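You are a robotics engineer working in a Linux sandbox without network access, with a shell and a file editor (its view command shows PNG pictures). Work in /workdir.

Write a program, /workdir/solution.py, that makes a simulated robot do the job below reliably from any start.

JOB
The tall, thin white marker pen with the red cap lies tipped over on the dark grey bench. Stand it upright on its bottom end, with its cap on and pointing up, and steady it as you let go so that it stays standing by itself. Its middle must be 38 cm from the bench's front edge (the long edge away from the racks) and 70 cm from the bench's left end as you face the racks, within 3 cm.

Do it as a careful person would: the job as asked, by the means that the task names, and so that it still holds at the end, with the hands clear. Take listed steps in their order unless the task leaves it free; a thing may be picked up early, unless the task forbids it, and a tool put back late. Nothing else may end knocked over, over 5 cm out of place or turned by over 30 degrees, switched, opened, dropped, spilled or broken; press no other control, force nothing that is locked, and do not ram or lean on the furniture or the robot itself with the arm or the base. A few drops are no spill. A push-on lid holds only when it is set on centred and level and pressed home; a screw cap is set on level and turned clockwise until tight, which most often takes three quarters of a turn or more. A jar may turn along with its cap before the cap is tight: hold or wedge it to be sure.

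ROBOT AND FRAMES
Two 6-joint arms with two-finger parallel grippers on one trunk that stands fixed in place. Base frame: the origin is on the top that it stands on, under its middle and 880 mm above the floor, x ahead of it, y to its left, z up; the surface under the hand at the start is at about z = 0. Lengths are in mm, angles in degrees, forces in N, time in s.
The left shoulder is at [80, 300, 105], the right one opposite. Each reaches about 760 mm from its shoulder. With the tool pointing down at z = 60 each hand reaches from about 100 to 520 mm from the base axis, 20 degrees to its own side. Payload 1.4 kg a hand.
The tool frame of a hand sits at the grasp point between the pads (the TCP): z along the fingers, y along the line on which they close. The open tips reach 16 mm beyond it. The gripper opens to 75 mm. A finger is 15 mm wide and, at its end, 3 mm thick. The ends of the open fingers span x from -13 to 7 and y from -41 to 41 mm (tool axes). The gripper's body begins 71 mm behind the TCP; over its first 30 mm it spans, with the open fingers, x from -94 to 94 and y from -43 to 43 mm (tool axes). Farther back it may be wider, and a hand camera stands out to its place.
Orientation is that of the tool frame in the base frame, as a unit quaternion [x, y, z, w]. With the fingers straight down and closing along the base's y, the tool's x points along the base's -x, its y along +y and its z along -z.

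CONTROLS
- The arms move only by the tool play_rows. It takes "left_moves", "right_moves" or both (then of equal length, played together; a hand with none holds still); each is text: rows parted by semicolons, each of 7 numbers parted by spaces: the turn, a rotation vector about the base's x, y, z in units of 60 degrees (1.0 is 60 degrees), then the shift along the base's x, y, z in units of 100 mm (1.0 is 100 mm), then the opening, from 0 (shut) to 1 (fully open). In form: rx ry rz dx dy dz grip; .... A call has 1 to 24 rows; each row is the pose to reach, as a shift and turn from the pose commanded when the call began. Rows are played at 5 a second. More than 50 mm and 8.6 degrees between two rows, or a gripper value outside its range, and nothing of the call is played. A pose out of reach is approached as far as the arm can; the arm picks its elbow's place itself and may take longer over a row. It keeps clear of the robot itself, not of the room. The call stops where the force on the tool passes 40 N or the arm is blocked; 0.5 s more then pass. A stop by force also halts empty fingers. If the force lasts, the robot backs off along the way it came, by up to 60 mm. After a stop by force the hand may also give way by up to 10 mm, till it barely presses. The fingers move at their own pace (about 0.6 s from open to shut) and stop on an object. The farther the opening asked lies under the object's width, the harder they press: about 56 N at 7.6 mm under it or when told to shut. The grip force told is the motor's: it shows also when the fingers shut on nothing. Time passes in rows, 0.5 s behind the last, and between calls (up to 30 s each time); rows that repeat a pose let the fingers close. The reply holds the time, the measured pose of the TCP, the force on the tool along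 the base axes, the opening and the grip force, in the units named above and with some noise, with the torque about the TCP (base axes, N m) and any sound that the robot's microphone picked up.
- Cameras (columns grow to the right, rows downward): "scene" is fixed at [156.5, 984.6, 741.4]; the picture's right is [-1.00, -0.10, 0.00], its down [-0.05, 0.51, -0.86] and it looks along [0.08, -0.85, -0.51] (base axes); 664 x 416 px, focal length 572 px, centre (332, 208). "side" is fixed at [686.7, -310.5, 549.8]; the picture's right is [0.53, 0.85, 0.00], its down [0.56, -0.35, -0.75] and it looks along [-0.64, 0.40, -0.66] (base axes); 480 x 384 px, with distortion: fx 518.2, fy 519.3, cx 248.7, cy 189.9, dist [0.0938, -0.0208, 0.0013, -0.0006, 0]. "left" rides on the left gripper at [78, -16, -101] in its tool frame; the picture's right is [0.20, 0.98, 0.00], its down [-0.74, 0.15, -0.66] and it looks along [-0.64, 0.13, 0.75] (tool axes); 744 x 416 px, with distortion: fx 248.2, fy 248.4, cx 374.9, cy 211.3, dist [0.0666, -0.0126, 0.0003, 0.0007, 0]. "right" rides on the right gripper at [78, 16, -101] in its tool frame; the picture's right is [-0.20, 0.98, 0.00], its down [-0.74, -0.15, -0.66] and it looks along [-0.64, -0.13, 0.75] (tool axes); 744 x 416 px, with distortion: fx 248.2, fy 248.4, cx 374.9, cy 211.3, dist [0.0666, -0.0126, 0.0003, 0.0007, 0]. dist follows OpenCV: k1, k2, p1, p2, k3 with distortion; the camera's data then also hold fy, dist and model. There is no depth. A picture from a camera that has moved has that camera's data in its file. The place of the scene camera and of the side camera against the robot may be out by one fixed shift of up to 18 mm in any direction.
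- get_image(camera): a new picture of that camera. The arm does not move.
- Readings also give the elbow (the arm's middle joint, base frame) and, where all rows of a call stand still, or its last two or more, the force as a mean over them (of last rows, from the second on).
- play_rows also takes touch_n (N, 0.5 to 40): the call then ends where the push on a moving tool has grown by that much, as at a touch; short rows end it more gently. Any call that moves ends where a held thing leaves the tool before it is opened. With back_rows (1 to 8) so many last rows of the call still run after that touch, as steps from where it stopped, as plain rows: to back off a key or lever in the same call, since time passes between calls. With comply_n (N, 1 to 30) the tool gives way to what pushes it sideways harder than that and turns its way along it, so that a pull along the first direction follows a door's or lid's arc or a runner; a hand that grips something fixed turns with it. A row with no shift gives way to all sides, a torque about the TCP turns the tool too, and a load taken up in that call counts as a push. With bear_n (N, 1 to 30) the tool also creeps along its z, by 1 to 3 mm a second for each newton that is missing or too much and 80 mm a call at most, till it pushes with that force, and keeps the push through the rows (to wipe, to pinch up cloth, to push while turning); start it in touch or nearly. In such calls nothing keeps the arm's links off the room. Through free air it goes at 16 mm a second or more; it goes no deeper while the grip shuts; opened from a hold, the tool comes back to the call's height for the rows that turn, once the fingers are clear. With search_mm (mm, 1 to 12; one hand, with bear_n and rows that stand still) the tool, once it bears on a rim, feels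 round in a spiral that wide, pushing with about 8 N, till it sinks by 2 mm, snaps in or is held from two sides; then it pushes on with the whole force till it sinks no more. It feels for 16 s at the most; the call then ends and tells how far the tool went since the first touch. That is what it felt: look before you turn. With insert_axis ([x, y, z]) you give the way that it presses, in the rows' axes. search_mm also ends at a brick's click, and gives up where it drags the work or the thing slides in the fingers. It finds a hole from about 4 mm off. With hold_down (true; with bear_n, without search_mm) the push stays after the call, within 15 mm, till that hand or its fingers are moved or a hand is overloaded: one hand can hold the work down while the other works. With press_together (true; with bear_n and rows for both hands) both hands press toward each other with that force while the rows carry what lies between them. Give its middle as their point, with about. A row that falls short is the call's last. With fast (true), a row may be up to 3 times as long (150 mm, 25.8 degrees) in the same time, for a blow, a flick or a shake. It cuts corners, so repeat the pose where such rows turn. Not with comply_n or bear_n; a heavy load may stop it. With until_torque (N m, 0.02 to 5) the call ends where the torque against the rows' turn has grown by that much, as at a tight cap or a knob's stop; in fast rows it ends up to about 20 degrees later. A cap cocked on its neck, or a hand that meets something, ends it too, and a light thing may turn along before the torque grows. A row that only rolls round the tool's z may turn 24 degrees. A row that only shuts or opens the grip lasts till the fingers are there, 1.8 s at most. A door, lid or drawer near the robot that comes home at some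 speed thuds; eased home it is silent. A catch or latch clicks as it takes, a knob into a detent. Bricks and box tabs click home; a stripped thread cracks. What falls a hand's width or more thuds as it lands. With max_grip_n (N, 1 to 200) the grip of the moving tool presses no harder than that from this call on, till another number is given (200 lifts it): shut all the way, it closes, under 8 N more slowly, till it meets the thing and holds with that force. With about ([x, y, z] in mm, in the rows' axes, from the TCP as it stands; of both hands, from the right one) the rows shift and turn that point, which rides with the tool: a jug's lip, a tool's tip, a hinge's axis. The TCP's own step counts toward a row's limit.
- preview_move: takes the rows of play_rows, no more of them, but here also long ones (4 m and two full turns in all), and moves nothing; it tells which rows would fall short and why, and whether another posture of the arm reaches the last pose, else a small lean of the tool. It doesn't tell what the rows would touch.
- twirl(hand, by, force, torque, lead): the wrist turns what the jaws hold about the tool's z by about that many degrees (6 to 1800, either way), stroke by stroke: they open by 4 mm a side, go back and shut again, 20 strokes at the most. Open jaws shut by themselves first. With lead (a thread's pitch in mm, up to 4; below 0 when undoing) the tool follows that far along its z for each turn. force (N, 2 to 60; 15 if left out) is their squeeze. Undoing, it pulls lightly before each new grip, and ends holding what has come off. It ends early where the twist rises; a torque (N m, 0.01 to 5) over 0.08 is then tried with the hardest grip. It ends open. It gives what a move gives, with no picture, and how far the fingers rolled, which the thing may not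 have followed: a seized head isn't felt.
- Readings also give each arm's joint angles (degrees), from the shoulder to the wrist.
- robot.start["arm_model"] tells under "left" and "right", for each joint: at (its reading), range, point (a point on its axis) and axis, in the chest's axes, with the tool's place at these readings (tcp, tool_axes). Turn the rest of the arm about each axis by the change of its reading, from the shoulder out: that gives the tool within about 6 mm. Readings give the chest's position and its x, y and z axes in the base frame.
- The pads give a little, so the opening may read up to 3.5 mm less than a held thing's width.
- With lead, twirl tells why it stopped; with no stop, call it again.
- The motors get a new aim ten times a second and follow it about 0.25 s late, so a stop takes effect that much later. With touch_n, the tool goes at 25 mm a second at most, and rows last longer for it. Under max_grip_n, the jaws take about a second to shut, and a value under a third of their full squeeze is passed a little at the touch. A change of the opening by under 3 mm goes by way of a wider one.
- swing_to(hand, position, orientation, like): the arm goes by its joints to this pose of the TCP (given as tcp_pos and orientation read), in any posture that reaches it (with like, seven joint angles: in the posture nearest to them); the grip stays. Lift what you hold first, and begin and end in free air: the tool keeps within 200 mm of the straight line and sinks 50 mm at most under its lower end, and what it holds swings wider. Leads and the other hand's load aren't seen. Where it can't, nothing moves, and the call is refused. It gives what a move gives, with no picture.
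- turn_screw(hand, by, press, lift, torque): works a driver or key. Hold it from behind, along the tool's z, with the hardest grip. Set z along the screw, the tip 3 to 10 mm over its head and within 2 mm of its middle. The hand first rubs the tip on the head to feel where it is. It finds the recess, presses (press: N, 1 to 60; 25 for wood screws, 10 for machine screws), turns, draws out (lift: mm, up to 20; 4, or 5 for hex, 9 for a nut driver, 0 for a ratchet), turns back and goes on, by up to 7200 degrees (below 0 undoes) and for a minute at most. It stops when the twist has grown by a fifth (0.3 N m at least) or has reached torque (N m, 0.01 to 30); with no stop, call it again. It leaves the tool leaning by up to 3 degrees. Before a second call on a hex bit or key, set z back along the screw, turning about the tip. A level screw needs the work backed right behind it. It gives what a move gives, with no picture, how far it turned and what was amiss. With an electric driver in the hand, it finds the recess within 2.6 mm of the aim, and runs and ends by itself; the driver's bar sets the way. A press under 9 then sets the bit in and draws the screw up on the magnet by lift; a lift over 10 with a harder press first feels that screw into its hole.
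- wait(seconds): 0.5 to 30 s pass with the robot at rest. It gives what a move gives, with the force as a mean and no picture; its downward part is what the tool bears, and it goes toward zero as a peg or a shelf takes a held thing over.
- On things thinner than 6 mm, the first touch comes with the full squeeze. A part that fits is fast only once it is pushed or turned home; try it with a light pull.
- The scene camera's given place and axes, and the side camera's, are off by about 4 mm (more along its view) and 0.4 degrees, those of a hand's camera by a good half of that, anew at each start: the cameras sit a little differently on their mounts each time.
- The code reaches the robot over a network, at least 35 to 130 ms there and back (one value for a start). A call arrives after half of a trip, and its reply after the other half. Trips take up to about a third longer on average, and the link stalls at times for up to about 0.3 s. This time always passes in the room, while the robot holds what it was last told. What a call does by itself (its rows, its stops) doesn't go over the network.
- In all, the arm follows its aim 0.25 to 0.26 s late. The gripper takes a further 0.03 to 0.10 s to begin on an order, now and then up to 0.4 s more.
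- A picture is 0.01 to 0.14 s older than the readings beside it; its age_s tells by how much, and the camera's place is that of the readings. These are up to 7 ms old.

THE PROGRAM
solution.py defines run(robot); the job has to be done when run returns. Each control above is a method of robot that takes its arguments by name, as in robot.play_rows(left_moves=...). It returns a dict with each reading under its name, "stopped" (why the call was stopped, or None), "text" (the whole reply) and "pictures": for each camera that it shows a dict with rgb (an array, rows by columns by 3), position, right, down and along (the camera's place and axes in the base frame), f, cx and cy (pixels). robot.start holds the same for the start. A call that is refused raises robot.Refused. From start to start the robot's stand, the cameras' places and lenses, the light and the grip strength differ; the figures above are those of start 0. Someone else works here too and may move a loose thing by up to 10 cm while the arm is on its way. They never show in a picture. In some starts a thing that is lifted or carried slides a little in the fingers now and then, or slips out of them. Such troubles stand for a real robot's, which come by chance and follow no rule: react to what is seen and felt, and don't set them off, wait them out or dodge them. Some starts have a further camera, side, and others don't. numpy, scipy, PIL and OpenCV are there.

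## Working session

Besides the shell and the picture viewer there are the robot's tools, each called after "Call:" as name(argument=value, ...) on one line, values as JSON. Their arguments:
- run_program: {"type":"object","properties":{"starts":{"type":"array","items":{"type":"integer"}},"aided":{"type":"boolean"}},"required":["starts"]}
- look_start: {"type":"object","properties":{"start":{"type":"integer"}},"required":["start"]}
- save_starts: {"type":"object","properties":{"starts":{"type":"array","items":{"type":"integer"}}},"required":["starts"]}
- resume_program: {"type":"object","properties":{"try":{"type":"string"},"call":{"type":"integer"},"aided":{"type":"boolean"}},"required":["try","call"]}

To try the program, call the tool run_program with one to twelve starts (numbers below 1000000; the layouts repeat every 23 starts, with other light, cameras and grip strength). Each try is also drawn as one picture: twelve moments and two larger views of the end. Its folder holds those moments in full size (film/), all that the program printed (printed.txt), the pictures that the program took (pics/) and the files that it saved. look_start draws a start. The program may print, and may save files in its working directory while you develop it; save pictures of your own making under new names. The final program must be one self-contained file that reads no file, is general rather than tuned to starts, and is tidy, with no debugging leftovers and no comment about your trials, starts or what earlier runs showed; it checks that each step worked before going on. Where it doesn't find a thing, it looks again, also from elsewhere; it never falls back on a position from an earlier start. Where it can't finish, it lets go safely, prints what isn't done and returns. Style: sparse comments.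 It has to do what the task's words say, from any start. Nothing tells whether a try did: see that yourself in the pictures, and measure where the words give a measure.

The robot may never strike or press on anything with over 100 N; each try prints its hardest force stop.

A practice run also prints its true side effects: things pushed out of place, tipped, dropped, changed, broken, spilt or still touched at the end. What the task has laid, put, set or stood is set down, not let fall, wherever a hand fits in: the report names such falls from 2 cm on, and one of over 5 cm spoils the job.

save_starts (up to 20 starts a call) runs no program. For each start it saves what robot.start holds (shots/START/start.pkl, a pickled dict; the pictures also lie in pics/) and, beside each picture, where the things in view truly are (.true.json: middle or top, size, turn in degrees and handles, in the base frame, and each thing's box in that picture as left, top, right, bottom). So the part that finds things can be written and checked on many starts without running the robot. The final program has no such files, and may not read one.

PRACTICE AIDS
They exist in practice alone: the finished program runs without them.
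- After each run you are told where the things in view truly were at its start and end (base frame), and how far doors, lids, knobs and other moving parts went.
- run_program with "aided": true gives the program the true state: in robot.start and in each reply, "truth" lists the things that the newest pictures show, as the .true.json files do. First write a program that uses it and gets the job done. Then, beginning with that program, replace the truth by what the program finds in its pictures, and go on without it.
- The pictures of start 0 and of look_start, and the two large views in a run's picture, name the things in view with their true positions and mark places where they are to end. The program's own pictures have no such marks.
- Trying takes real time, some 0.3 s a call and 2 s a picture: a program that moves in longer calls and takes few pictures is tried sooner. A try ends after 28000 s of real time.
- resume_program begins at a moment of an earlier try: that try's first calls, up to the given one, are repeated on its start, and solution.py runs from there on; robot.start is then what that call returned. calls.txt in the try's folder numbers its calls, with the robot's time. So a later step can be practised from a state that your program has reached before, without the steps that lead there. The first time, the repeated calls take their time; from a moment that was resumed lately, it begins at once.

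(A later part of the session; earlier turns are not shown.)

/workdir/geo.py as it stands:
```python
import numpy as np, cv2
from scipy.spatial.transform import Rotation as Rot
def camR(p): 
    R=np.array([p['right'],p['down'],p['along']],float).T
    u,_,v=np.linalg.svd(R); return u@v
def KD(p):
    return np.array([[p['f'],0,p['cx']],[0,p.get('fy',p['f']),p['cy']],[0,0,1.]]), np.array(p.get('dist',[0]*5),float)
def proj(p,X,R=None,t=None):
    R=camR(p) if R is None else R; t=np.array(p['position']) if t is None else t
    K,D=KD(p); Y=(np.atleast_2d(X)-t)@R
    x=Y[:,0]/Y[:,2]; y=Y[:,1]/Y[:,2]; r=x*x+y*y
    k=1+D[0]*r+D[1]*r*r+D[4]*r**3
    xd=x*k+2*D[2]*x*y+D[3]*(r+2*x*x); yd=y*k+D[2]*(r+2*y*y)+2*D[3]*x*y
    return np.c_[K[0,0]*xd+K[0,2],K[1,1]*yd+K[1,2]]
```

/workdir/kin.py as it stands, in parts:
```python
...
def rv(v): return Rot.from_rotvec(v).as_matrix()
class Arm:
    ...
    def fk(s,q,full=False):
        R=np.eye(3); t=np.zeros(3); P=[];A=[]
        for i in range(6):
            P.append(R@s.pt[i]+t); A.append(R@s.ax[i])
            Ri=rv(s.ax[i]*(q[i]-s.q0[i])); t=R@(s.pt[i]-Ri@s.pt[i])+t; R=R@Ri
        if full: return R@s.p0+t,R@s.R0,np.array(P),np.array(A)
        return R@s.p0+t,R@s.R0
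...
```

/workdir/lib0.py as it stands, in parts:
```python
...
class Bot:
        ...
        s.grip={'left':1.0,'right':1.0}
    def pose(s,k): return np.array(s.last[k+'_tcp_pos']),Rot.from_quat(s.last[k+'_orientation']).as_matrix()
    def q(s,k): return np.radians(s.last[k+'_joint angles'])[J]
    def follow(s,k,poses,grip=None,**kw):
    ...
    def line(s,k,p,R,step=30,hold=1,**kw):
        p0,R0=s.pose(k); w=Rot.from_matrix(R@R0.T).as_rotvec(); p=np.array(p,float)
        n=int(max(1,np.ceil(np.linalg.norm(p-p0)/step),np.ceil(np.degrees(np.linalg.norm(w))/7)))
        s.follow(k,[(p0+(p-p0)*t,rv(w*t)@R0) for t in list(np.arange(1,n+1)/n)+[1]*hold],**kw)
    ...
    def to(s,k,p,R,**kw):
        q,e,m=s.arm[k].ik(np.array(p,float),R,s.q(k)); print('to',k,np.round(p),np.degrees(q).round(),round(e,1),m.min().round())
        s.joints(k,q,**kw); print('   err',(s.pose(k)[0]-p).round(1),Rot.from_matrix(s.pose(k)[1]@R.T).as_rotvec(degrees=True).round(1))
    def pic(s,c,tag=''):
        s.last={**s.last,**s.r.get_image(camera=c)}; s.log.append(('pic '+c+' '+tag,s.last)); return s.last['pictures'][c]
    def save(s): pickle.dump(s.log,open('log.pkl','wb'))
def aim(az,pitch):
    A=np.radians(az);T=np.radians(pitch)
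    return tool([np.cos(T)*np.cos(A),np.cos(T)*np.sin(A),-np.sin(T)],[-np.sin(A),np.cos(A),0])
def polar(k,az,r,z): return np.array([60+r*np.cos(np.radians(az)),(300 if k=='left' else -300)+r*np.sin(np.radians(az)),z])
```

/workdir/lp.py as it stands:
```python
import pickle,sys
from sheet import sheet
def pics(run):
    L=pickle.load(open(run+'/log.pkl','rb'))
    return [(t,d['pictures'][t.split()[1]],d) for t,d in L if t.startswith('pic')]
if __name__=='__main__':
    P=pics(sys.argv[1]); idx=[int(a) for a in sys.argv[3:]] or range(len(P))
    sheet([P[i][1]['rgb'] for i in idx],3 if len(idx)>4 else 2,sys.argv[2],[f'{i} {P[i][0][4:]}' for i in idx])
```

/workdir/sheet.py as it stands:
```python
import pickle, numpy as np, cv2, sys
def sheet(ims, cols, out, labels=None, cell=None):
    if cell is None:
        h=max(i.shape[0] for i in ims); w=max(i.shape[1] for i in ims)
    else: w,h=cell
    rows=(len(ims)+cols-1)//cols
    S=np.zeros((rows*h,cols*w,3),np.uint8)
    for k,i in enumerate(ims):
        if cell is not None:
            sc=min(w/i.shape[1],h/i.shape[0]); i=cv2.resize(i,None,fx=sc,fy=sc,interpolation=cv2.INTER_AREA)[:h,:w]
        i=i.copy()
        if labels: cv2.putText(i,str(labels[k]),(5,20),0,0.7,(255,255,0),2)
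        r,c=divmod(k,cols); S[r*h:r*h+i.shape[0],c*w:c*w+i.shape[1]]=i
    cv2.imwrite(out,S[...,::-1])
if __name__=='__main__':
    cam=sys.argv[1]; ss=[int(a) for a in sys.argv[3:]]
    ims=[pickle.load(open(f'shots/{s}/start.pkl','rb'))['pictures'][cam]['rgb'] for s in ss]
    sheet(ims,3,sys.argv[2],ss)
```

View /workdir/dev/a.png

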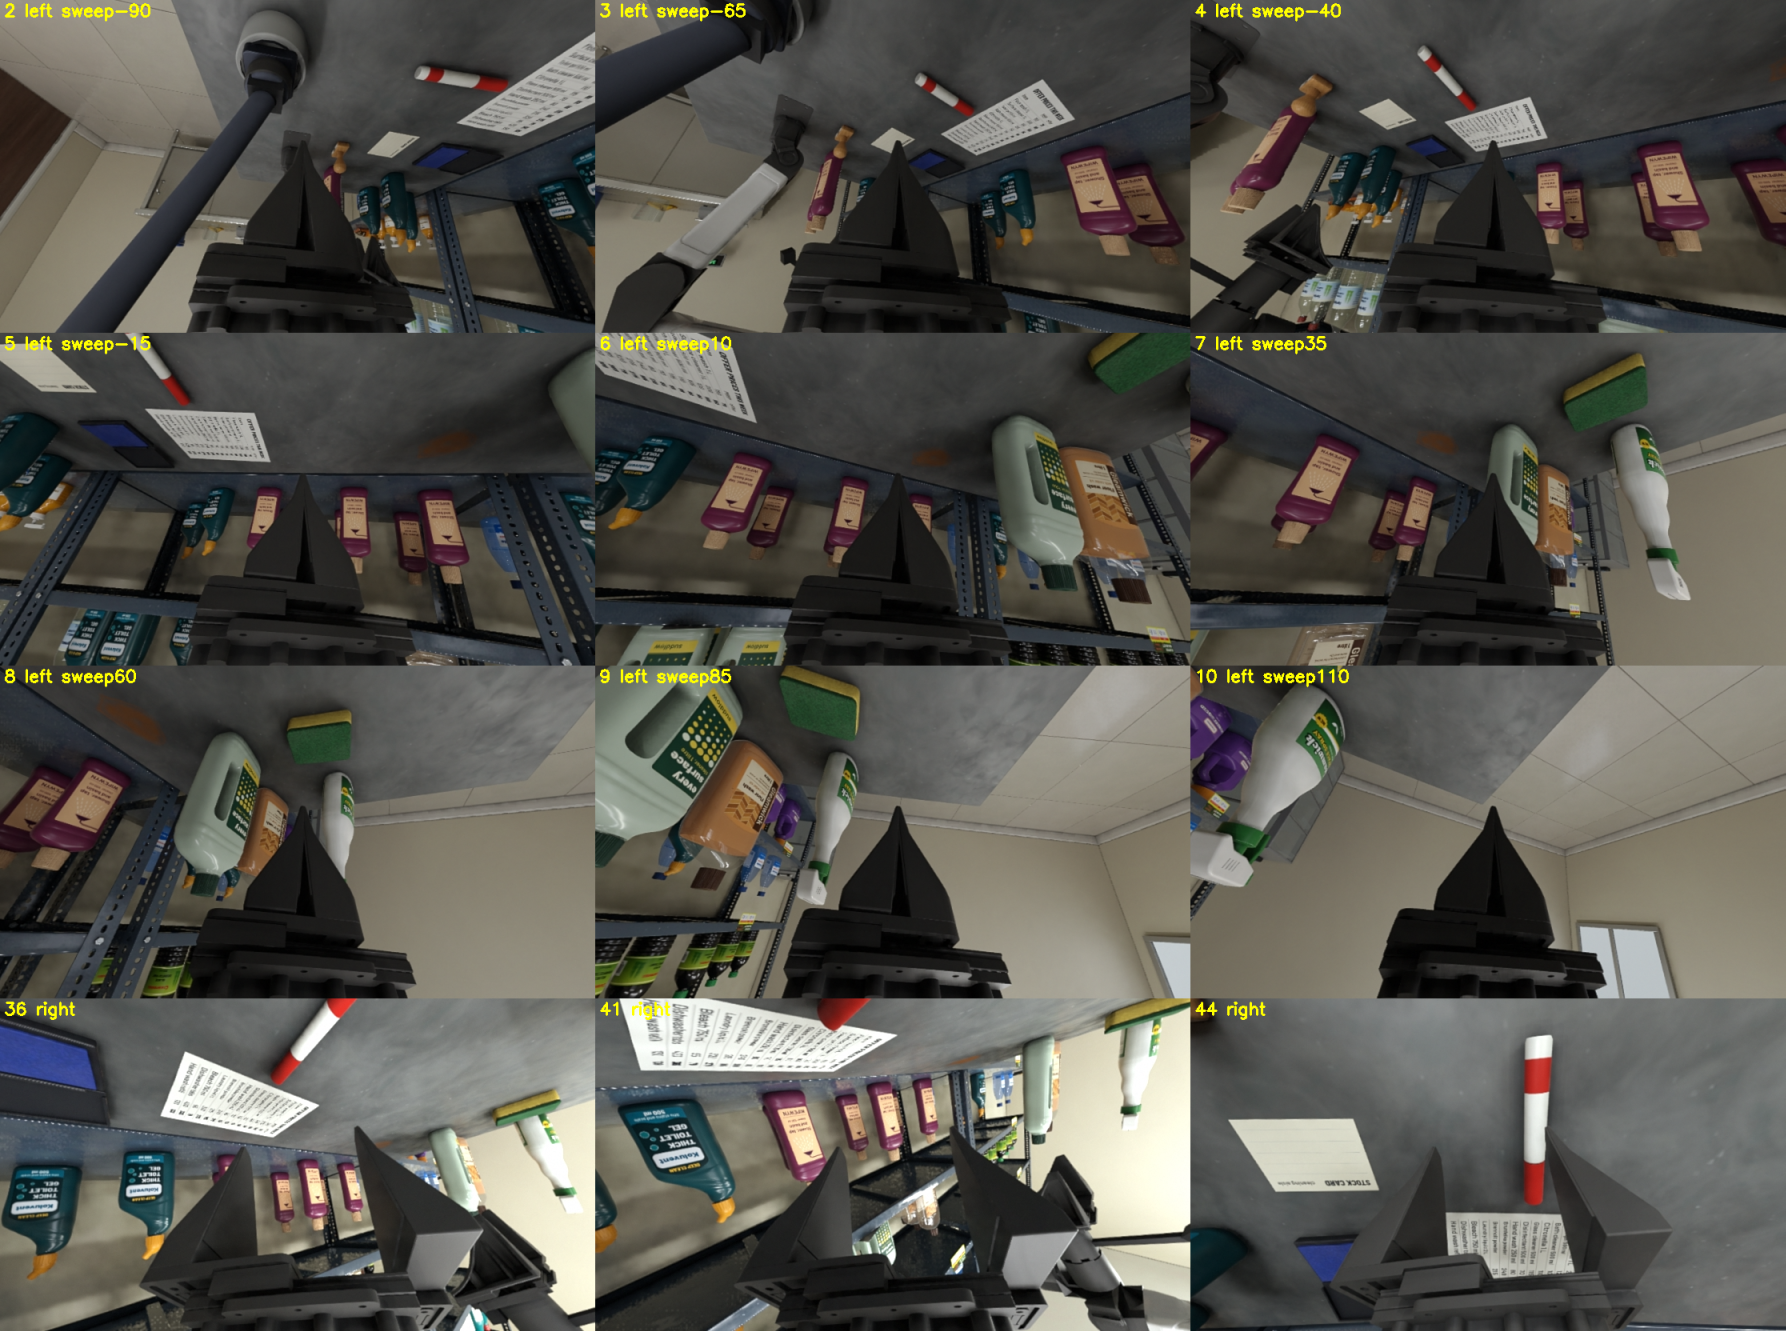

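```bash
cd /workdir; cat > ba0.py <<'E'
import pickle,sys,time,numpy as np,cv2
from geo import *; from kin import *; from lp import pics
import scipy.sparse as sp
from scipy.sparse.linalg import spsolve
np.set_printoptions(precision=2,suppress=True,linewidth=200)
def rays(p,uv):
    K,D=KD(p); n=cv2.undistortPointsIter(np.asarray(uv,float).reshape(-1,1,2),K,D,None,None,(3,30,1e-9)).reshape(-1,2)
    d=np.c_[n,np.ones(len(n))]; return d/np.linalg.norm(d,axis=1)[:,None]
def ownmask(p,side):
    m=np.full(p['rgb'].shape[:2],255,np.uint8)
    if side in('left','right'):
        P=np.array([[295,175],[455,150],[610,280],[570,416],[200,416],[165,350]])
        if side=='left': P[:,0]=750-P[:,0]
        cv2.fillPoly(m,[P],0)
    return m
sift=cv2.SIFT_create(1500,contrastThreshold=0.02)
def feats(p,side):
    R=camR(p); a=R[:,2]; az=np.arctan2(a[1],a[0]); F=330. if side in('left','right') else 500.
    U,V=np.meshgrid(np.arange(-1.7,1.7,1/F),np.arange(-0.9,1.9,1/F))
    def dirs(u,v): c=1/np.cosh(v); return np.stack([c*np.cos(az-u),c*np.sin(az-u),-np.tanh(v)],-1)
    d=dirs(U,V).reshape(-1,3); ok=(d@a)>0.45
    uv=np.full((len(d),2),-10.); uv[ok]=proj(p,d[ok],R,np.zeros(3)); uv=uv.reshape(U.shape+(2,)).astype(np.float32)
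    g=cv2.cvtColor(p['rgb'],cv2.COLOR_RGB2GRAY).astype(np.float32); g=(255*(g/255)**0.6).astype(np.uint8)
    im=cv2.remap(g,uv,None,cv2.INTER_CUBIC,borderMode=cv2.BORDER_REPLICATE); m=cv2.erode(cv2.remap(ownmask(p,side),uv,None,cv2.INTER_NEAREST),np.ones((9,9)))
    k,de=sift.detectAndCompute(im,m); xy=np.array([q.pt for q in k])-0.25
    de=np.sqrt(de/de.sum(1,keepdims=True))
    return dirs(xy[:,0]/F-1.7,xy[:,1]/F-0.9)@R,de
def match(A,B):
    S=A['de']@B['de'].T; i=np.arange(len(S)); j=S.argmax(1); s1=S[i,j]; mut=S.argmax(0)[j]==i
    S[i,j]=-1; s2=S.max(1); ok=mut&((1-s1)<0.6*(1-s2))
    return i[ok],j[ok]
def epi(A,B,i,j):
    a=A['d'][i]@A['R'].T; b=B['d'][j]@B['R'].T; t=B['t']-A['t']; t=t/max(np.linalg.norm(t),1e-6)
    n1=np.cross(t,a); n2=np.cross(t,b)
    return (n1*b).sum(1)/np.sqrt((n1**2).sum(1)+(n2**2).sum(1)+1e-9)
def skew(v):
    M=np.zeros(v.shape[:-1]+(3,3)); M[...,0,1]=-v[...,2];M[...,0,2]=v[...,1];M[...,1,2]=-v[...,0]; return M-np.swapaxes(M,-1,-2)
def solve(run):
    P=pics(run); V=[]
    for t,p,d in P:
        side=t.split()[1]; dd,de=feats(p,side)
        V.append(dict(side=side,p=p,d=dd,de=de,R=camR(p),t=np.array(p['position']),R0=camR(p),t0=np.array(p['position']),rd=d))
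    M=[]
    for a in range(len(V)):
        for b in range(a):
            i,j=match(V[a],V[b])
            if len(i)<12: continue
            ok=np.abs(epi(V[a],V[b],i,j))<0.15
            if ok.sum()>=12: M.append((a,b,i[ok],j[ok]))
    n=len(V)
    for it,c in enumerate([0.05]*2+[0.02]*2+[0.008]*3+[0.003]*4+[0.0015]*6):
        H=np.zeros((6*n,6*n)); g=np.zeros(6*n); inl=0
        for a,b,i,j in M:
            A,B=V[a],V[b]; u=A['d'][i]@A['R'].T; v=B['d'][j]@B['R'].T; t=B['t']-A['t']; L=np.linalg.norm(t)
            if L<15: continue
            t=t/L; n1=np.cross(t,u); n2=np.cross(t,v); s=np.sqrt((n1**2).sum(1)+(n2**2).sum(1)+1e-9); r=(n1*v).sum(1)/s
            Jt=np.cross(u,v); Jt=(Jt-np.outer(Jt@t,t))/L
            Jm=np.c_[np.cross(u,-n2),-Jt,np.cross(v,n1),Jt]/s[:,None]
            w=1/(1+(r/c)**2)**2/max(c,0.003)**2; inl+=(np.abs(r)<0.002).sum()
            ix=np.r_[6*a:6*a+6,6*b:6*b+6]; H[np.ix_(ix,ix)]+=Jm.T@(Jm*w[:,None]); g[ix]+=Jm.T@(w*r)
        for a,A in enumerate(V):
            e=np.r_[Rot.from_matrix(A['R']@A['R0'].T).as_rotvec(),A['t']-A['t0']]
            w=1/np.r_[[np.radians(3 if A['side'] in('left','right') else .4)]*3,[8.]*3]**2
            H[6*a:6*a+6,6*a:6*a+6]+=np.diag(w); g[6*a:6*a+6]+=w*e
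        x=-np.linalg.solve(H,g).reshape(n,6)
        for A,e in zip(V,x): A['R']=rv(e[:3])@A['R']; A['t']=A['t']+e[3:]
    cnt=np.zeros(n,int)
    for a,b,i,j in M:
        k=(np.abs(epi(V[a],V[b],i,j))<0.002).sum(); cnt[a]+=k;cnt[b]+=k
    print('pairs',len(M),'matches',sum(len(m[2]) for m in M),'inl',inl)
    for A,k in zip(V,cnt): A['cnt']=k
    return V,M
if __name__=='__main__':
    t=time.time();V,M=solve(sys.argv[1]); print(time.time()-t)
    pickle.dump((V,M),open(sys.argv[1]+'/ba.pkl','wb'))
    if len(sys.argv)>2:
      for a,A in enumerate(V):
        Rt=Rot.from_quat(A['rd'][A['side']+'_orientation']).as_matrix() if A['side'] in('left','right') else np.eye(3)
        print(a,A['side'],A['cnt'],'rot(tool)',Rt.T@Rot.from_matrix(A['R']@A['R0'].T).as_rotvec(degrees=True),'dt',(A['t']-A['t0']).round(0))
E
python3 ba0.py runs/006_start1 v
```

```text
pairs 702 matches 26712 inl 13346
59.43905854225159
0 scene 520 rot(tool) [0.02 0.23 0.62] dt [11. -1.  5.]
1 side 105 rot(tool) [-0.07 -0.46  0.1 ] dt [11. -1.  4.]
2 left 767 rot(tool) [ 1.88 -2.32  1.46] dt [-4. -4.  2.]
3 left 1254 rot(tool) [ 2.07 -1.97  1.62] dt [-3. -1.  7.]
4 left 1020 rot(tool) [ 1.54 -2.09  1.55] dt [-2.  0.  3.]
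5 left 800 rot(tool) [ 1.41 -2.63  1.72] dt [-1.  4. -3.]
6 left 1012 rot(tool) [ 1.13 -2.87  1.47] dt [-3.  2. -7.]
7 left 250 rot(tool) [ 0.63 -2.73  0.7 ] dt [-3. -2. -4.]
8 left 297 rot(tool) [ 0.93 -1.89  1.02] dt [-4. -4.  2.]
9 left 124 rot(tool) [ 0.61 -2.05  1.02] dt [-4. -5. -0.]
10 left 14 rot(tool) [ 0.37 -1.12 -0.12] dt [ 3.  4. -7.]
11 left 280 rot(tool) [ 1.53 -1.17  1.22] dt [-6.  2.  4.]
12 left 1056 rot(tool) [ 1.23 -3.19  1.45] dt [-4.  1. -8.]
13 left 973 rot(tool) [ 1.69 -2.07  1.88] dt [-1.  1.  2.]
14 left 875 rot(tool) [ 1.65 -1.99  1.54] dt [-1.  0.  3.]
15 left 880 rot(tool) [ 1.45 -2.4   1.72] dt [-2.  3. -1.]
16 left 1304 rot(tool) [ 1.82 -2.32  1.7 ] dt [-2. -2.  2.]
17 left 636 rot(tool) [ 1.76 -1.7   1.5 ] dt [ 1. -1.  1.]
18 left 492 rot(tool) [ 2.8  -0.24  1.68] dt [-3. -1.  1.]
19 left 1060 rot(tool) [ 1.29 -1.7   1.5 ] dt [ 0. -0.  2.]
20 left 952 rot(tool) [ 0.11 -2.48  2.55] dt [ 3. -2. -0.]
21 left 547 rot(tool) [2.21 0.15 1.03] dt [-2. -1.  7.]
22 left 970 rot(tool) [ 0.09 -2.55  1.54] dt [ 2. -3. -1.]
23 left 719 rot(tool) [ 2.27 -1.04  2.1 ] dt [-4.  1.  1.]
24 left 531 rot(tool) [ 0.99 -1.88  1.95] dt [-0.  1.  1.]
25 left 595 rot(tool) [ 1.69 -0.94  0.92] dt [-5. -2.  1.]
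26 left 329 rot(tool) [ 2.82 -0.9   2.  ] dt [-1. -0. -2.]
27 left 196 rot(tool) [ 2.91 -0.94  2.1 ] dt [-1. -0. -2.]
28 left 932 rot(tool) [ 1.34 -1.79  1.58] dt [-1. -0.  3.]
29 left 892 rot(tool) [ 1.3  -1.82  1.86] dt [-1.  1.  3.]
30 left 621 rot(tool) [ 0.61 -2.63  2.37] dt [-3.  0. -8.]
31 right 399 rot(tool) [-1.34 -1.4   2.41] dt [ 3. -0. -1.]
32 right 207 rot(tool) [-0.1  -3.2   2.02] dt [ -1.   4. -10.]
33 right 738 rot(tool) [-1.53 -0.77  2.44] dt [-3. -1.  7.]
34 right 729 rot(tool) [-1.16 -1.19  2.53] dt [ 2.  1. -3.]
35 right 431 rot(tool) [-1.53 -0.09  2.44] dt [ 6.  3. -0.]
36 right 890 rot(tool) [-1.1  -0.96  2.55] dt [ 2. -0.  0.]
37 right 643 rot(tool) [-0.67 -1.29  2.05] dt [ 0. -1. -0.]
38 right 581 rot(tool) [-1.6  -0.3   2.67] dt [3. 2. 0.]
39 right 613 rot(tool) [-1.38 -0.37  2.23] dt [4. 0. 2.]
40 right 653 rot(tool) [-0.98 -1.33  2.56] dt [-0. -3.  0.]
41 right 615 rot(tool) [-1.46 -0.85  2.32] dt [-1. -1.  1.]
42 right 601 rot(tool) [-1.77 -0.24  2.78] dt [-2. -0.  3.]
43 right 354 rot(tool) [-1.38 -0.61  2.42] dt [ 6.  4. -4.]
44 right 253 rot(tool) [-1.44 -0.71  2.34] dt [ 6.  3. -5.]
45 right 805 rot(tool) [-1.28 -0.73  2.63] dt [1. 0. 3.]
46 right 488 rot(tool) [-1.3  -1.14  2.39] dt [4. 0. 1.]
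47 right 661 rot(tool) [-0.86 -1.63  2.1 ] dt [-2.  1. -5.]
```

```bash
cd /workdir; cat > ba1.py <<'E'
from ba0 import *
def basis(V,arms,sag=True):
    # per view: 6 x nparam matrix (world rot, trans), global params: per arm 6 offsets + 3 cam rot + 3 cam trans + sag 4
    n=len(V); G=16; B=np.zeros((n,6,2*G))
    for a,A in enumerate(V):
        k=A['side']
        if k not in arms: continue
        q=np.radians(A['rd'][k+'_joint angles'])[J]; p,R,P,Ax=arms[k].fk(q,True); o=G*(k=='right')
        Jm=np.c_[Ax,np.cross(Ax,A['t0']-P)].T
        B[a,:,o:o+6]=Jm; B[a,:3,o+6:o+9]=R; B[a,3:,o+9:o+12]=R
        ms=[(1,1.2,(P[1]+P[2])/2),(2,1.0,(P[2]+P[3])/2),(3,0.45,P[4]),(4,0.4,P[5]),(5,0.6,p-110*R[:,2])]
        tau=np.array([sum(np.cross(c-P[j],[0,0,-9.81*m])@Ax[j] for i,m,c in ms if i>=j)/1000 for j in range(6)]); A['tau']=tau; A['q']=q; A['J']=Jm
        B[a,:,o+12:o+16]=Jm[:,1:5]*tau[1:5]
    return B
def run(name,sr=0.3,st=1.0,verbose=True):
    V,M=pickle.load(open(name+'/ba.pkl','rb')); start=pickle.load(open(name+'/log.pkl','rb'))[0][1]
    arms={k:Arm(start,k) for k in('left','right')}; B=basis(V,arms); n=len(V); G=B.shape[2]
    T=np.c_[B.reshape(6*n,G),np.eye(6*n)]; x=np.zeros(G+6*n); d=np.radians(1)
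    def setp():
        for A,e in zip(V,(T@x).reshape(n,6)): A['R']=rv(e[:3])@A['R0']; A['t']=A['t0']+e[3:]
    setp()
    for it,c in enumerate([0.05]*2+[0.02]*2+[0.008]*3+[0.004]*5+[0.002]*20):
        f=0.03 if it<10 else 1
        sig=np.r_[np.tile(np.r_[[2*d]*6,[2*d]*3,[3]*3,[.3*d]*2,[1*d]*2],2),np.concatenate([np.r_[[sr*f*d]*3,[st*f]*3] if A['side'] in arms else np.r_[[.4*d]*3,[10]*3] for A in V])]
        H=np.zeros((6*n,6*n)); g=np.zeros(6*n); inl=0
        for a,b,i,j in M:
            A,Bv=V[a],V[b]; u=A['d'][i]@A['R'].T; v=Bv['d'][j]@Bv['R'].T; t=Bv['t']-A['t']; L=np.linalg.norm(t)
            if L<15: continue
            t=t/L; n1=np.cross(t,u); n2=np.cross(t,v); s=np.sqrt((n1**2).sum(1)+(n2**2).sum(1)+1e-9); r=(n1*v).sum(1)/s
            Jt=np.cross(u,v); Jt=(Jt-np.outer(Jt@t,t))/L
            Jm=np.c_[np.cross(u,-n2),-Jt,np.cross(v,n1),Jt]/s[:,None]
            w=1/(1+(r/c)**2)**2/max(c,0.003)**2; inl+=(np.abs(r)<0.002).sum()
            ix=np.r_[6*a:6*a+6,6*b:6*b+6]; H[np.ix_(ix,ix)]+=Jm.T@(Jm*w[:,None]); g[ix]+=Jm.T@(w*r)
        x-=np.linalg.solve(T.T@H@T+np.diag(sig**-2),T.T@g+x/sig**2); setp()
        if it in(9,31): print(it,'inl',inl); 
    for o in(0,16): print('off',x[o:o+6]/d,'camrot',x[o+6:o+9]/d,'camt',x[o+9:o+12],'sag',x[o+12:o+16]/d)
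    E=x[G:].reshape(n,6); print('resid rms',(E[2:,:3]/d).std(0),E[2:,3:].std(0))
    if verbose:
      for a,A in enumerate(V):
        Rt=Rot.from_quat(A['rd'][A['side']+'_orientation']).as_matrix() if A['side'] in arms else np.eye(3)
        print(a,A['side'],'rot(tool)',Rt.T@Rot.from_matrix(A['R']@A['R0'].T).as_rotvec(degrees=True),'dt',(A['t']-A['t0']).round(0),'res',Rt.T@E[a,:3]/d)
    pickle.dump((V,M),open(name+'/ba1.pkl','wb'))
if __name__=='__main__': run(sys.argv[1],verbose=len(sys.argv)>2)
E
python3 ba1.py runs/006_start1 v | awk 'NR<22 || NR%3==0'
```

```text
9 inl 11143
31 inl 13843
off [ 0.15 -0.6   0.76 -3.03 -1.68 -1.71] camrot [-0.03 -0.02  0.78] camt [ 1.59  1.15 -0.61] sag [ 0.05 -0.    0.41  0.22]
off [-0.93 -0.26  0.81 -1.75 -0.81  1.75] camrot [-0.2  -0.27  0.6 ] camt [-1.55  1.04 -0.17] sag [ 0.05 -0.04  0.41  0.59]
resid rms [0.07 0.11 0.13] [0.37 0.3  0.5 ]
0 scene rot(tool) [ 0.28  0.09 -0.17] dt [21. -5. -2.] res [ 0.28  0.09 -0.17]
1 side rot(tool) [ 0.07 -0.13 -0.57] dt [14.  2.  5.] res [ 0.07 -0.13 -0.57]
2 left rot(tool) [ 1.86 -2.42  2.47] dt [ 3. -4. -5.] res [ 0.17  0.19 -0.17]
3 left rot(tool) [ 1.85 -2.56  2.65] dt [ 4. -2. -5.] res [0.14 0.02 0.03]
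4 left rot(tool) [ 1.71 -2.7   2.49] dt [ 4. -1. -5.] res [-0.03 -0.13 -0.11]
5 left rot(tool) [ 1.67 -2.71  2.51] dt [ 4.  2. -5.] res [ 0.   -0.09 -0.13]
6 left rot(tool) [ 1.62 -2.59  2.57] dt [ 3.  4. -4.] res [-0.09 -0.   -0.04]
7 left rot(tool) [ 1.53 -2.55  2.57] dt [ 2.  4. -3.] res [-0.17  0.05 -0.04]
8 left rot(tool) [ 1.63 -2.54  2.74] dt [ 0.  5. -3.] res [-0.07  0.06  0.1 ]
9 left rot(tool) [ 1.71 -2.65  2.61] dt [-3.  4. -5.] res [-0.   -0.07 -0.02]
10 left rot(tool) [ 1.69 -2.51  2.59] dt [-4.  2. -5.] res [-0.02  0.09 -0.03]
11 left rot(tool) [ 1.52 -2.48  2.64] dt [ 0.  5. -2.] res [-0.19  0.11  0.02]
12 left rot(tool) [ 1.76 -2.72  2.56] dt [ 3.  4. -4.] res [ 0.06 -0.12 -0.07]
13 left rot(tool) [ 1.82 -2.61  2.8 ] dt [ 4. -1. -5.] res [ 0.11 -0.01  0.19]
14 left rot(tool) [ 1.75 -2.59  2.48] dt [ 5. -1. -4.] res [ 0.04  0.01 -0.13]
15 left rot(tool) [ 1.74 -2.54  2.59] dt [ 5.  1. -4.] res [ 0.02  0.04 -0.02]
18 left rot(tool) [ 2.94 -0.56  2.53] dt [-1. -1. -2.] res [0.08 0.14 0.19]
21 left rot(tool) [ 2.7  -0.99  1.75] dt [ 0. -1. -1.] res [ 0.07  0.08 -0.1 ]
24 left rot(tool) [ 1.7  -2.22  2.56] dt [ 3.  0. -0.] res [-0.11 -0.09 -0.02]
27 left rot(tool) [ 2.73 -1.36  3.05] dt [ 1.  0. -4.] res [ 0.08 -0.06  0.07]
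30 left rot(tool) [ 1.61 -2.24  2.57] dt [ 4. -2. -3.] res [-0.12 -0.03 -0.02]
33 right rot(tool) [-0.66 -1.15  3.13] dt [-3.  6. -2.] res [-0.02  0.22 -0.07]
36 right rot(tool) [-0.31 -1.07  3.22] dt [ 2.  4. -1.] res [0.18 0.07 0.1 ]
39 right rot(tool) [-0.81 -0.87  2.97] dt [5. 4. 1.] res [ 0.07  0.03 -0.1 ]
42 right rot(tool) [-0.66 -0.59  2.91] dt [1. 4. 1.] res [-0.32 -0.01 -0.19]
45 right rot(tool) [-0.45 -1.1   3.16] dt [ 1.  5. -0.] res [-0.02  0.11  0.1 ]
```

```bash
cd /workdir; sed -i "s/; print('to',k.*$//; s/; print('   err'.*$//" lib0.py; cat > e3.py <<'E'
def run(robot):
    b=Bot(robot); np.set_printoptions(precision=1,suppress=True)
    def tr(tag=''):
        b.pic('left',tag); T={t['name']:t for t in b.last['truth']} if isinstance(b.last['truth'],list) else {t['name']:t for t in b.last['truth']['things']}
        p=T.get('marker pen',{}); c=T.get('marker cap',{})
        print(tag,b.pose('right')[0],b.last['right_wrist_force'],b.last['right_width'],b.last['right_grasp_force'],p.get('centre'),c.get('centre'),p.get('tilt'),p.get('foot_top_z'))
        return p,c
    try:
        b.to('left',polar('left',-50,200,230),aim(-50,68),grip=0)
        b.to('right',[300,-150,170],aim(20,75))
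        b.to('right',[270,40,120],aim(55,20)); tr('hi')
        b.line('right',[270,40,30],aim(55,20),touch_n=8); tr('camtouch')
        b.line('right',[270,40,120],aim(55,20))
        p,c=tr()
        g=np.array(p['centre'])+[42,0,0]; R=aim(0,108)
        b.to('right',g+[0,0,90],aim(0,90),grip=0.6); b.pic('right')
        b.line('right',g+[0,0,35],R); b.pic('right'); tr('pre')
        b.line('right',g+[0,0,-5],R,touch_n=6); tr('touch'); b.pic('right')
        b.line('right',b.pose('right')[0]+[0,0,3],R); tr('back')
        b.follow('right',[b.pose('right')]*6,grip=0,max_grip_n=20); tr('shut'); b.pic('right')
        b.line('right',b.pose('right')[0]+[0,0,15],R); tr('lift'); b.pic('right')
        p0,R0=b.pose('right'); goal=np.array([255,50,103+20]); poses=[]
        for s in np.linspace(0,1,19)[1:]:
            a=np.pi/2*s; pp=p0+(goal-p0)*s; pp[2]=p0[2]+(goal[2]-p0[2])*np.sin(a)
            poses.append((pp,rv([0,0,np.radians(55)*s])@rv([0,-a,0])@R0))
        b.follow('right',poses+poses[-1:]); tr('erect'); b.pic('right'); b.pic('scene'); b.pic('side')
        for i in range(14):
            p0,R0=b.pose('right'); b.follow('right',[(p0+[0,0,-2.5],R0)]*3); tr('down%d'%i)
        b.pic('right')
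        b.follow('right',[b.pose('right')]*6,grip=0.3); tr('open')
        b.follow('right',[b.pose('right')]*6,grip=0.8); tr('open')
        p0,R0=b.pose('right'); b.line('right',p0-70*R0[:,2],R0); tr('away'); b.pic('right')
    finally: b.save()
E
cat kin.py lib0.py e3.py > solution.py
```

```text
(no output)
```

Call:
run_program(starts=[2], aided=true)

```text
start 2: the program ran to its end; ended at 56 s after 65 calls; force stops 0; side effects: none; picture: runs/007_start2/film.png
truly, at the start (base frame, mm): marker pen middle [281.0, -40.0, 9.0], turned -90.0 degrees; pricing bench top [226.0, 60.0, 0.0], turned -90.0 degrees; bottle cap middle [399.0, -411.0, 197.0], turned -85.0 degrees; ink pad middle [434.0, -260.0, 6.0], turned -90.0 degrees; toilet cleaner bottle middle [400.0, -422.0, 94.0], turned -85.0 degrees; ink pad lid middle [509.0, -260.0, 12.0], turned to 175.0 degrees (shut 0.0, open 175.0); stock card middle [300.0, -250.0, 0.0], turned -93.0 degrees; bathroom cleaner bottle middle [200.0, -430.0, 115.0], turned -97.0 degrees; rubber stamp middle [180.0, -290.0, 39.0], turned -90.0 degrees; bottle cap middle [200.0, -430.0, 217.0], turned -97.0 degrees; marker cap middle [333.0, -41.0, 9.0], turned -90.0 degrees; bottle cap middle [386.0, -552.0, 197.0], turned -100.0 degrees; toilet cleaner bottle middle [385.0, -562.0, 94.0], turned -100.0 degrees; price list middle [455.0, -40.0, 0.0]; bottle cap middle [527.0, -557.0, 197.0], turned -102.0 degrees; dented toilet cleaner bottle middle [525.0, -567.0, 94.0], turned -102.0 degrees
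truly, at the end (base frame, mm): marker pen middle [278.0, 58.0, 61.0], turned 36.0 degrees; pricing bench top [226.0, 60.0, 0.0], turned -90.0 degrees; marker cap middle [278.0, 58.0, 113.0], turned 36.0 degrees; price list middle [455.0, -40.0, 0.0]; stock card middle [300.0, -250.0, 0.0], turned -93.0 degrees; rubber stamp middle [180.0, -290.0, 39.0], turned -90.0 degrees; pen drawer middle [17.0, 60.0, -116.0], slid to 0.0 (shut 0.0, open 320.0); ink pad middle [434.0, -260.0, 6.0], turned -90.0 degrees; ink pad lid middle [509.0, -260.0, 12.0], turned to 175.0 degrees (shut 0.0, open 175.0); bathroom cleaner bottle middle [200.0, -430.0, 115.0], turned -97.0 degrees; bottle cap middle [351.0, 545.0, 251.0], turned -96.0 degrees; surface cleaner bottle middle [350.0, 535.0, 131.0], turned -96.0 degrees; bottle cap middle [200.0, -430.0, 217.0], turned -97.0 degrees; sponge middle [190.0, 540.0, 16.0]; toilet cleaner bottle middle [400.0, -422.0, 94.0], turned -85.0 degrees
truly, parts that move: ink pad lid turns from 0 (shut) to 175 (open) degrees: 175 at the start, 175 to 175 on the way, 175 at the end; pen drawer slides from 0 (shut) to 320 (open) mm: 0 at the start, 0 to 0 on the way, 0 at the end
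as much as was asked; the commanded pose now lies on the row's line, as far along as the tool got
touch [322.4 -39.6  19.4] [-3.5, -2.4, -0.3] 44.9 0.2 [281.0, -40.0, 9.0] [333.0, -41.0, 9.0] 90 [-2.0, 20.0]
back [321.8 -39.8  20.3] [-1.6, -1.4, -1.2] 44.9 0.1 [281.0, -40.0, 9.0] [333.0, -41.0, 9.0] 90 [-2.0, 20.0]
shut [322.3 -38.9  21.8] [0.1, 0.1, 0.7] 17.4 16.0 [281.0, -46.0, 9.0] [333.0, -42.0, 9.0] 90 [-3.0, 20.0]
lift [323.2 -38.5  34.5] [0.5, -0.7, -1.6] 17.4 16.4 [282.0, -45.0, 21.0] [334.0, -42.0, 21.0] 90 [9.0, 32.0]
erect [254.7  47.4 123.5] [0.7, 2.7, 0.3] 17.4 15.7 [270.0, 50.0, 68.0] [267.0, 54.0, 119.0] 5 [6.0, 129.0]
down0 [254.7  47.7 122.3] [0.5, -0.1, 0.9] 17.4 16.5 [270.0, 50.0, 67.0] [267.0, 54.0, 119.0] 5 [5.0, 129.0]
down1 [254.8  47.8 119.8] [-0.3, -1.3, 1.2] 17.4 16.1 [270.0, 50.0, 64.0] [267.0, 54.0, 116.0] 5 [3.0, 126.0]
down2 [254.3  47.8 116.9] [-0.3, 0.1, 1.7] 17.4 16.0 [270.0, 50.0, 62.0] [267.0, 54.0, 113.0] 5 [0.0, 123.0]
down3 [255.2  48.5 116.5] [-0.6, 0.0, 2.8] 17.4 16.2 [271.0, 52.0, 62.0] [267.0, 55.0, 113.0] 5 [0.0, 123.0]
down4 [255.3  49.8 116.2] [-0.9, -1.0, 3.0] 17.4 16.1 [271.0, 53.0, 61.0] [268.0, 56.0, 113.0] 5 [0.0, 123.0]
down5 [256.4  50.4 116.1] [-0.5, 0.4, 1.8] 17.4 16.0 [272.0, 54.0, 61.0] [268.0, 57.0, 113.0] 5 [0.0, 123.0]
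down6 [256.5  51.  115.7] [-0.2, -1.9, 3.0] 17.4 16.1 [272.0, 55.0, 61.0] [268.0, 57.0, 113.0] 5 [0.0, 123.0]
down7 [257.4  51.8 115.5] [-0.7, 0.2, 4.6] 17.4 16.4 [273.0, 57.0, 61.0] [269.0, 59.0, 113.0] 5 [0.0, 123.0]
down8 [257.5  52.9 115. ] [-0.7, -0.9, 4.0] 17.4 16.2 [274.0, 58.0, 61.0] [270.0, 59.0, 113.0] 5 [0.0, 123.0]
down9 [258.4  53.5 114.7] [-0.8, -1.0, 6.2] 17.4 15.9 [274.0, 59.0, 61.0] [270.0, 60.0, 113.0] 5 [0.0, 123.0]
down10 [258.7  54.8 114.5] [0.3, -0.4, 6.0] 17.4 16.6 [274.0, 59.0, 61.0] [271.0, 61.0, 113.0] 4 [0.0, 123.0]
down11 [259.3  55.1 114.3] [-0.9, -0.8, 6.5] 17.4 15.7 [274.0, 60.0, 61.0] [271.0, 62.0, 113.0] 4 [0.0, 123.0]
down12 [259.3  56.6 113.7] [-0.3, -0.5, 6.5] 17.4 16.4 [275.0, 61.0, 61.0] [272.0, 63.0, 113.0] 4 [0.0, 123.0]
down13 [260.   57.8 113.2] [-0.7, -1.2, 6.6] 17.4 16.4 [275.0, 62.0, 61.0] [273.0, 65.0, 113.0] 4 [0.0, 123.0]
open [255.4  51.2  94.3] [1.2, -0.5, 1.2] 22.3 0.1 [275.0, 59.0, 61.0] [272.0, 60.0, 113.0] 3 [0.0, 123.0]
open [254.6  49.8  91.5] [0.3, 0.0, -0.8] 60.4 0.0 [277.0, 59.0, 61.0] [275.0, 59.0, 113.0] 2 [0.0, 123.0]
away [216.3  -3.9 112.3] [1.2, 2.1, 1.0] 60.4 0.1 [278.0, 58.0, 61.0] [278.0, 58.0, 113.0] 0 [0.0, 122.0]
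```

```bash
cd /workdir; head -8 runs/007_start2/printed.txt; python3 -c "
from lp import *
P=pics('runs/007_start2'); print([(i,t[4:]) for i,(t,_,_) in enumerate(P)])
import cv2
idx=[5,10,11,12,13,14,15,16,35]
sheet([P[i][1]['rgb'] for i in idx],3,'dev/a.png',[P[i][0] for i in idx],cell=(620,347))
"
```

```text
hi [268.8  40.6 121.1] [1.2, 1.8, 0.6] 75.1 0.1 [281.0, -40.0, 9.0] [333.0, -41.0, 9.0] 90 [-2.0, 20.0]
STOP stopped in row 3 (right hand): the force on the tool changed by as much as was asked; the commanded pose now lies on the row's line, as far along as the tool got
camtouch [270.   38.7  64.6] [-1.8, -2.2, 5.7] 75.1 0.0 [281.0, -40.0, 9.0] [333.0, -41.0, 9.0] 90 [-2.0, 20.0]
 [269.   38.1 119.5] [0.3, 1.9, -3.1] 75.1 0.0 [281.0, -40.0, 9.0] [333.0, -41.0, 9.0] 90 [-2.0, 20.0]
pre [322.7 -41.7  42.8] [-4.5, -1.4, -0.8] 44.9 0.1 [281.0, -40.0, 9.0] [333.0, -41.0, 9.0] 90 [-2.0, 20.0]
STOP stopped in row 2 (right hand): the force on the tool changed by as much as was asked; the commanded pose now lies on the row's line, as far along as the tool got
touch [322.4 -39.6  19.4] [-3.5, -2.4, -0.3] 44.9 0.2 [281.0, -40.0, 9.0] [333.0, -41.0, 9.0] 90 [-2.0, 20.0]
back [321.8 -39.8  20.3] [-1.6, -1.4, -1.2] 44.9 0.1 [281.0, -40.0, 9.0] [333.0, -41.0, 9.0] 90 [-2.0, 20.0]
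[(0, 'left hi'), (1, 'left camtouch'), (2, 'left '), (3, 'right '), (4, 'right '), (5, 'left pre'), (6, 'left touch'), (7, 'right '), (8, 'left back'), (9, 'left shut'), (10, 'right '), (11, 'left lift'), (12, 'right '), (13, 'left erect'), (14, 'right '), (15, 'scene '), (16, 'side '), (17, 'left down0'), (18, 'left down1'), (19, 'left down2'), (20, 'left down3'), (21, 'left down4'), (22, 'left down5'), (23, 'left down6'), (24, 'left down7'), (25, 'left down8'), (26, 'left down9'), (27, 'left down10'), (28, 'left down11'), (29, 'left down12'), (30, 'left down13'), (31, 'right '), (32, 'left open'), (33, 'left open'), (34, 'left away'), (35, 'right ')]
```

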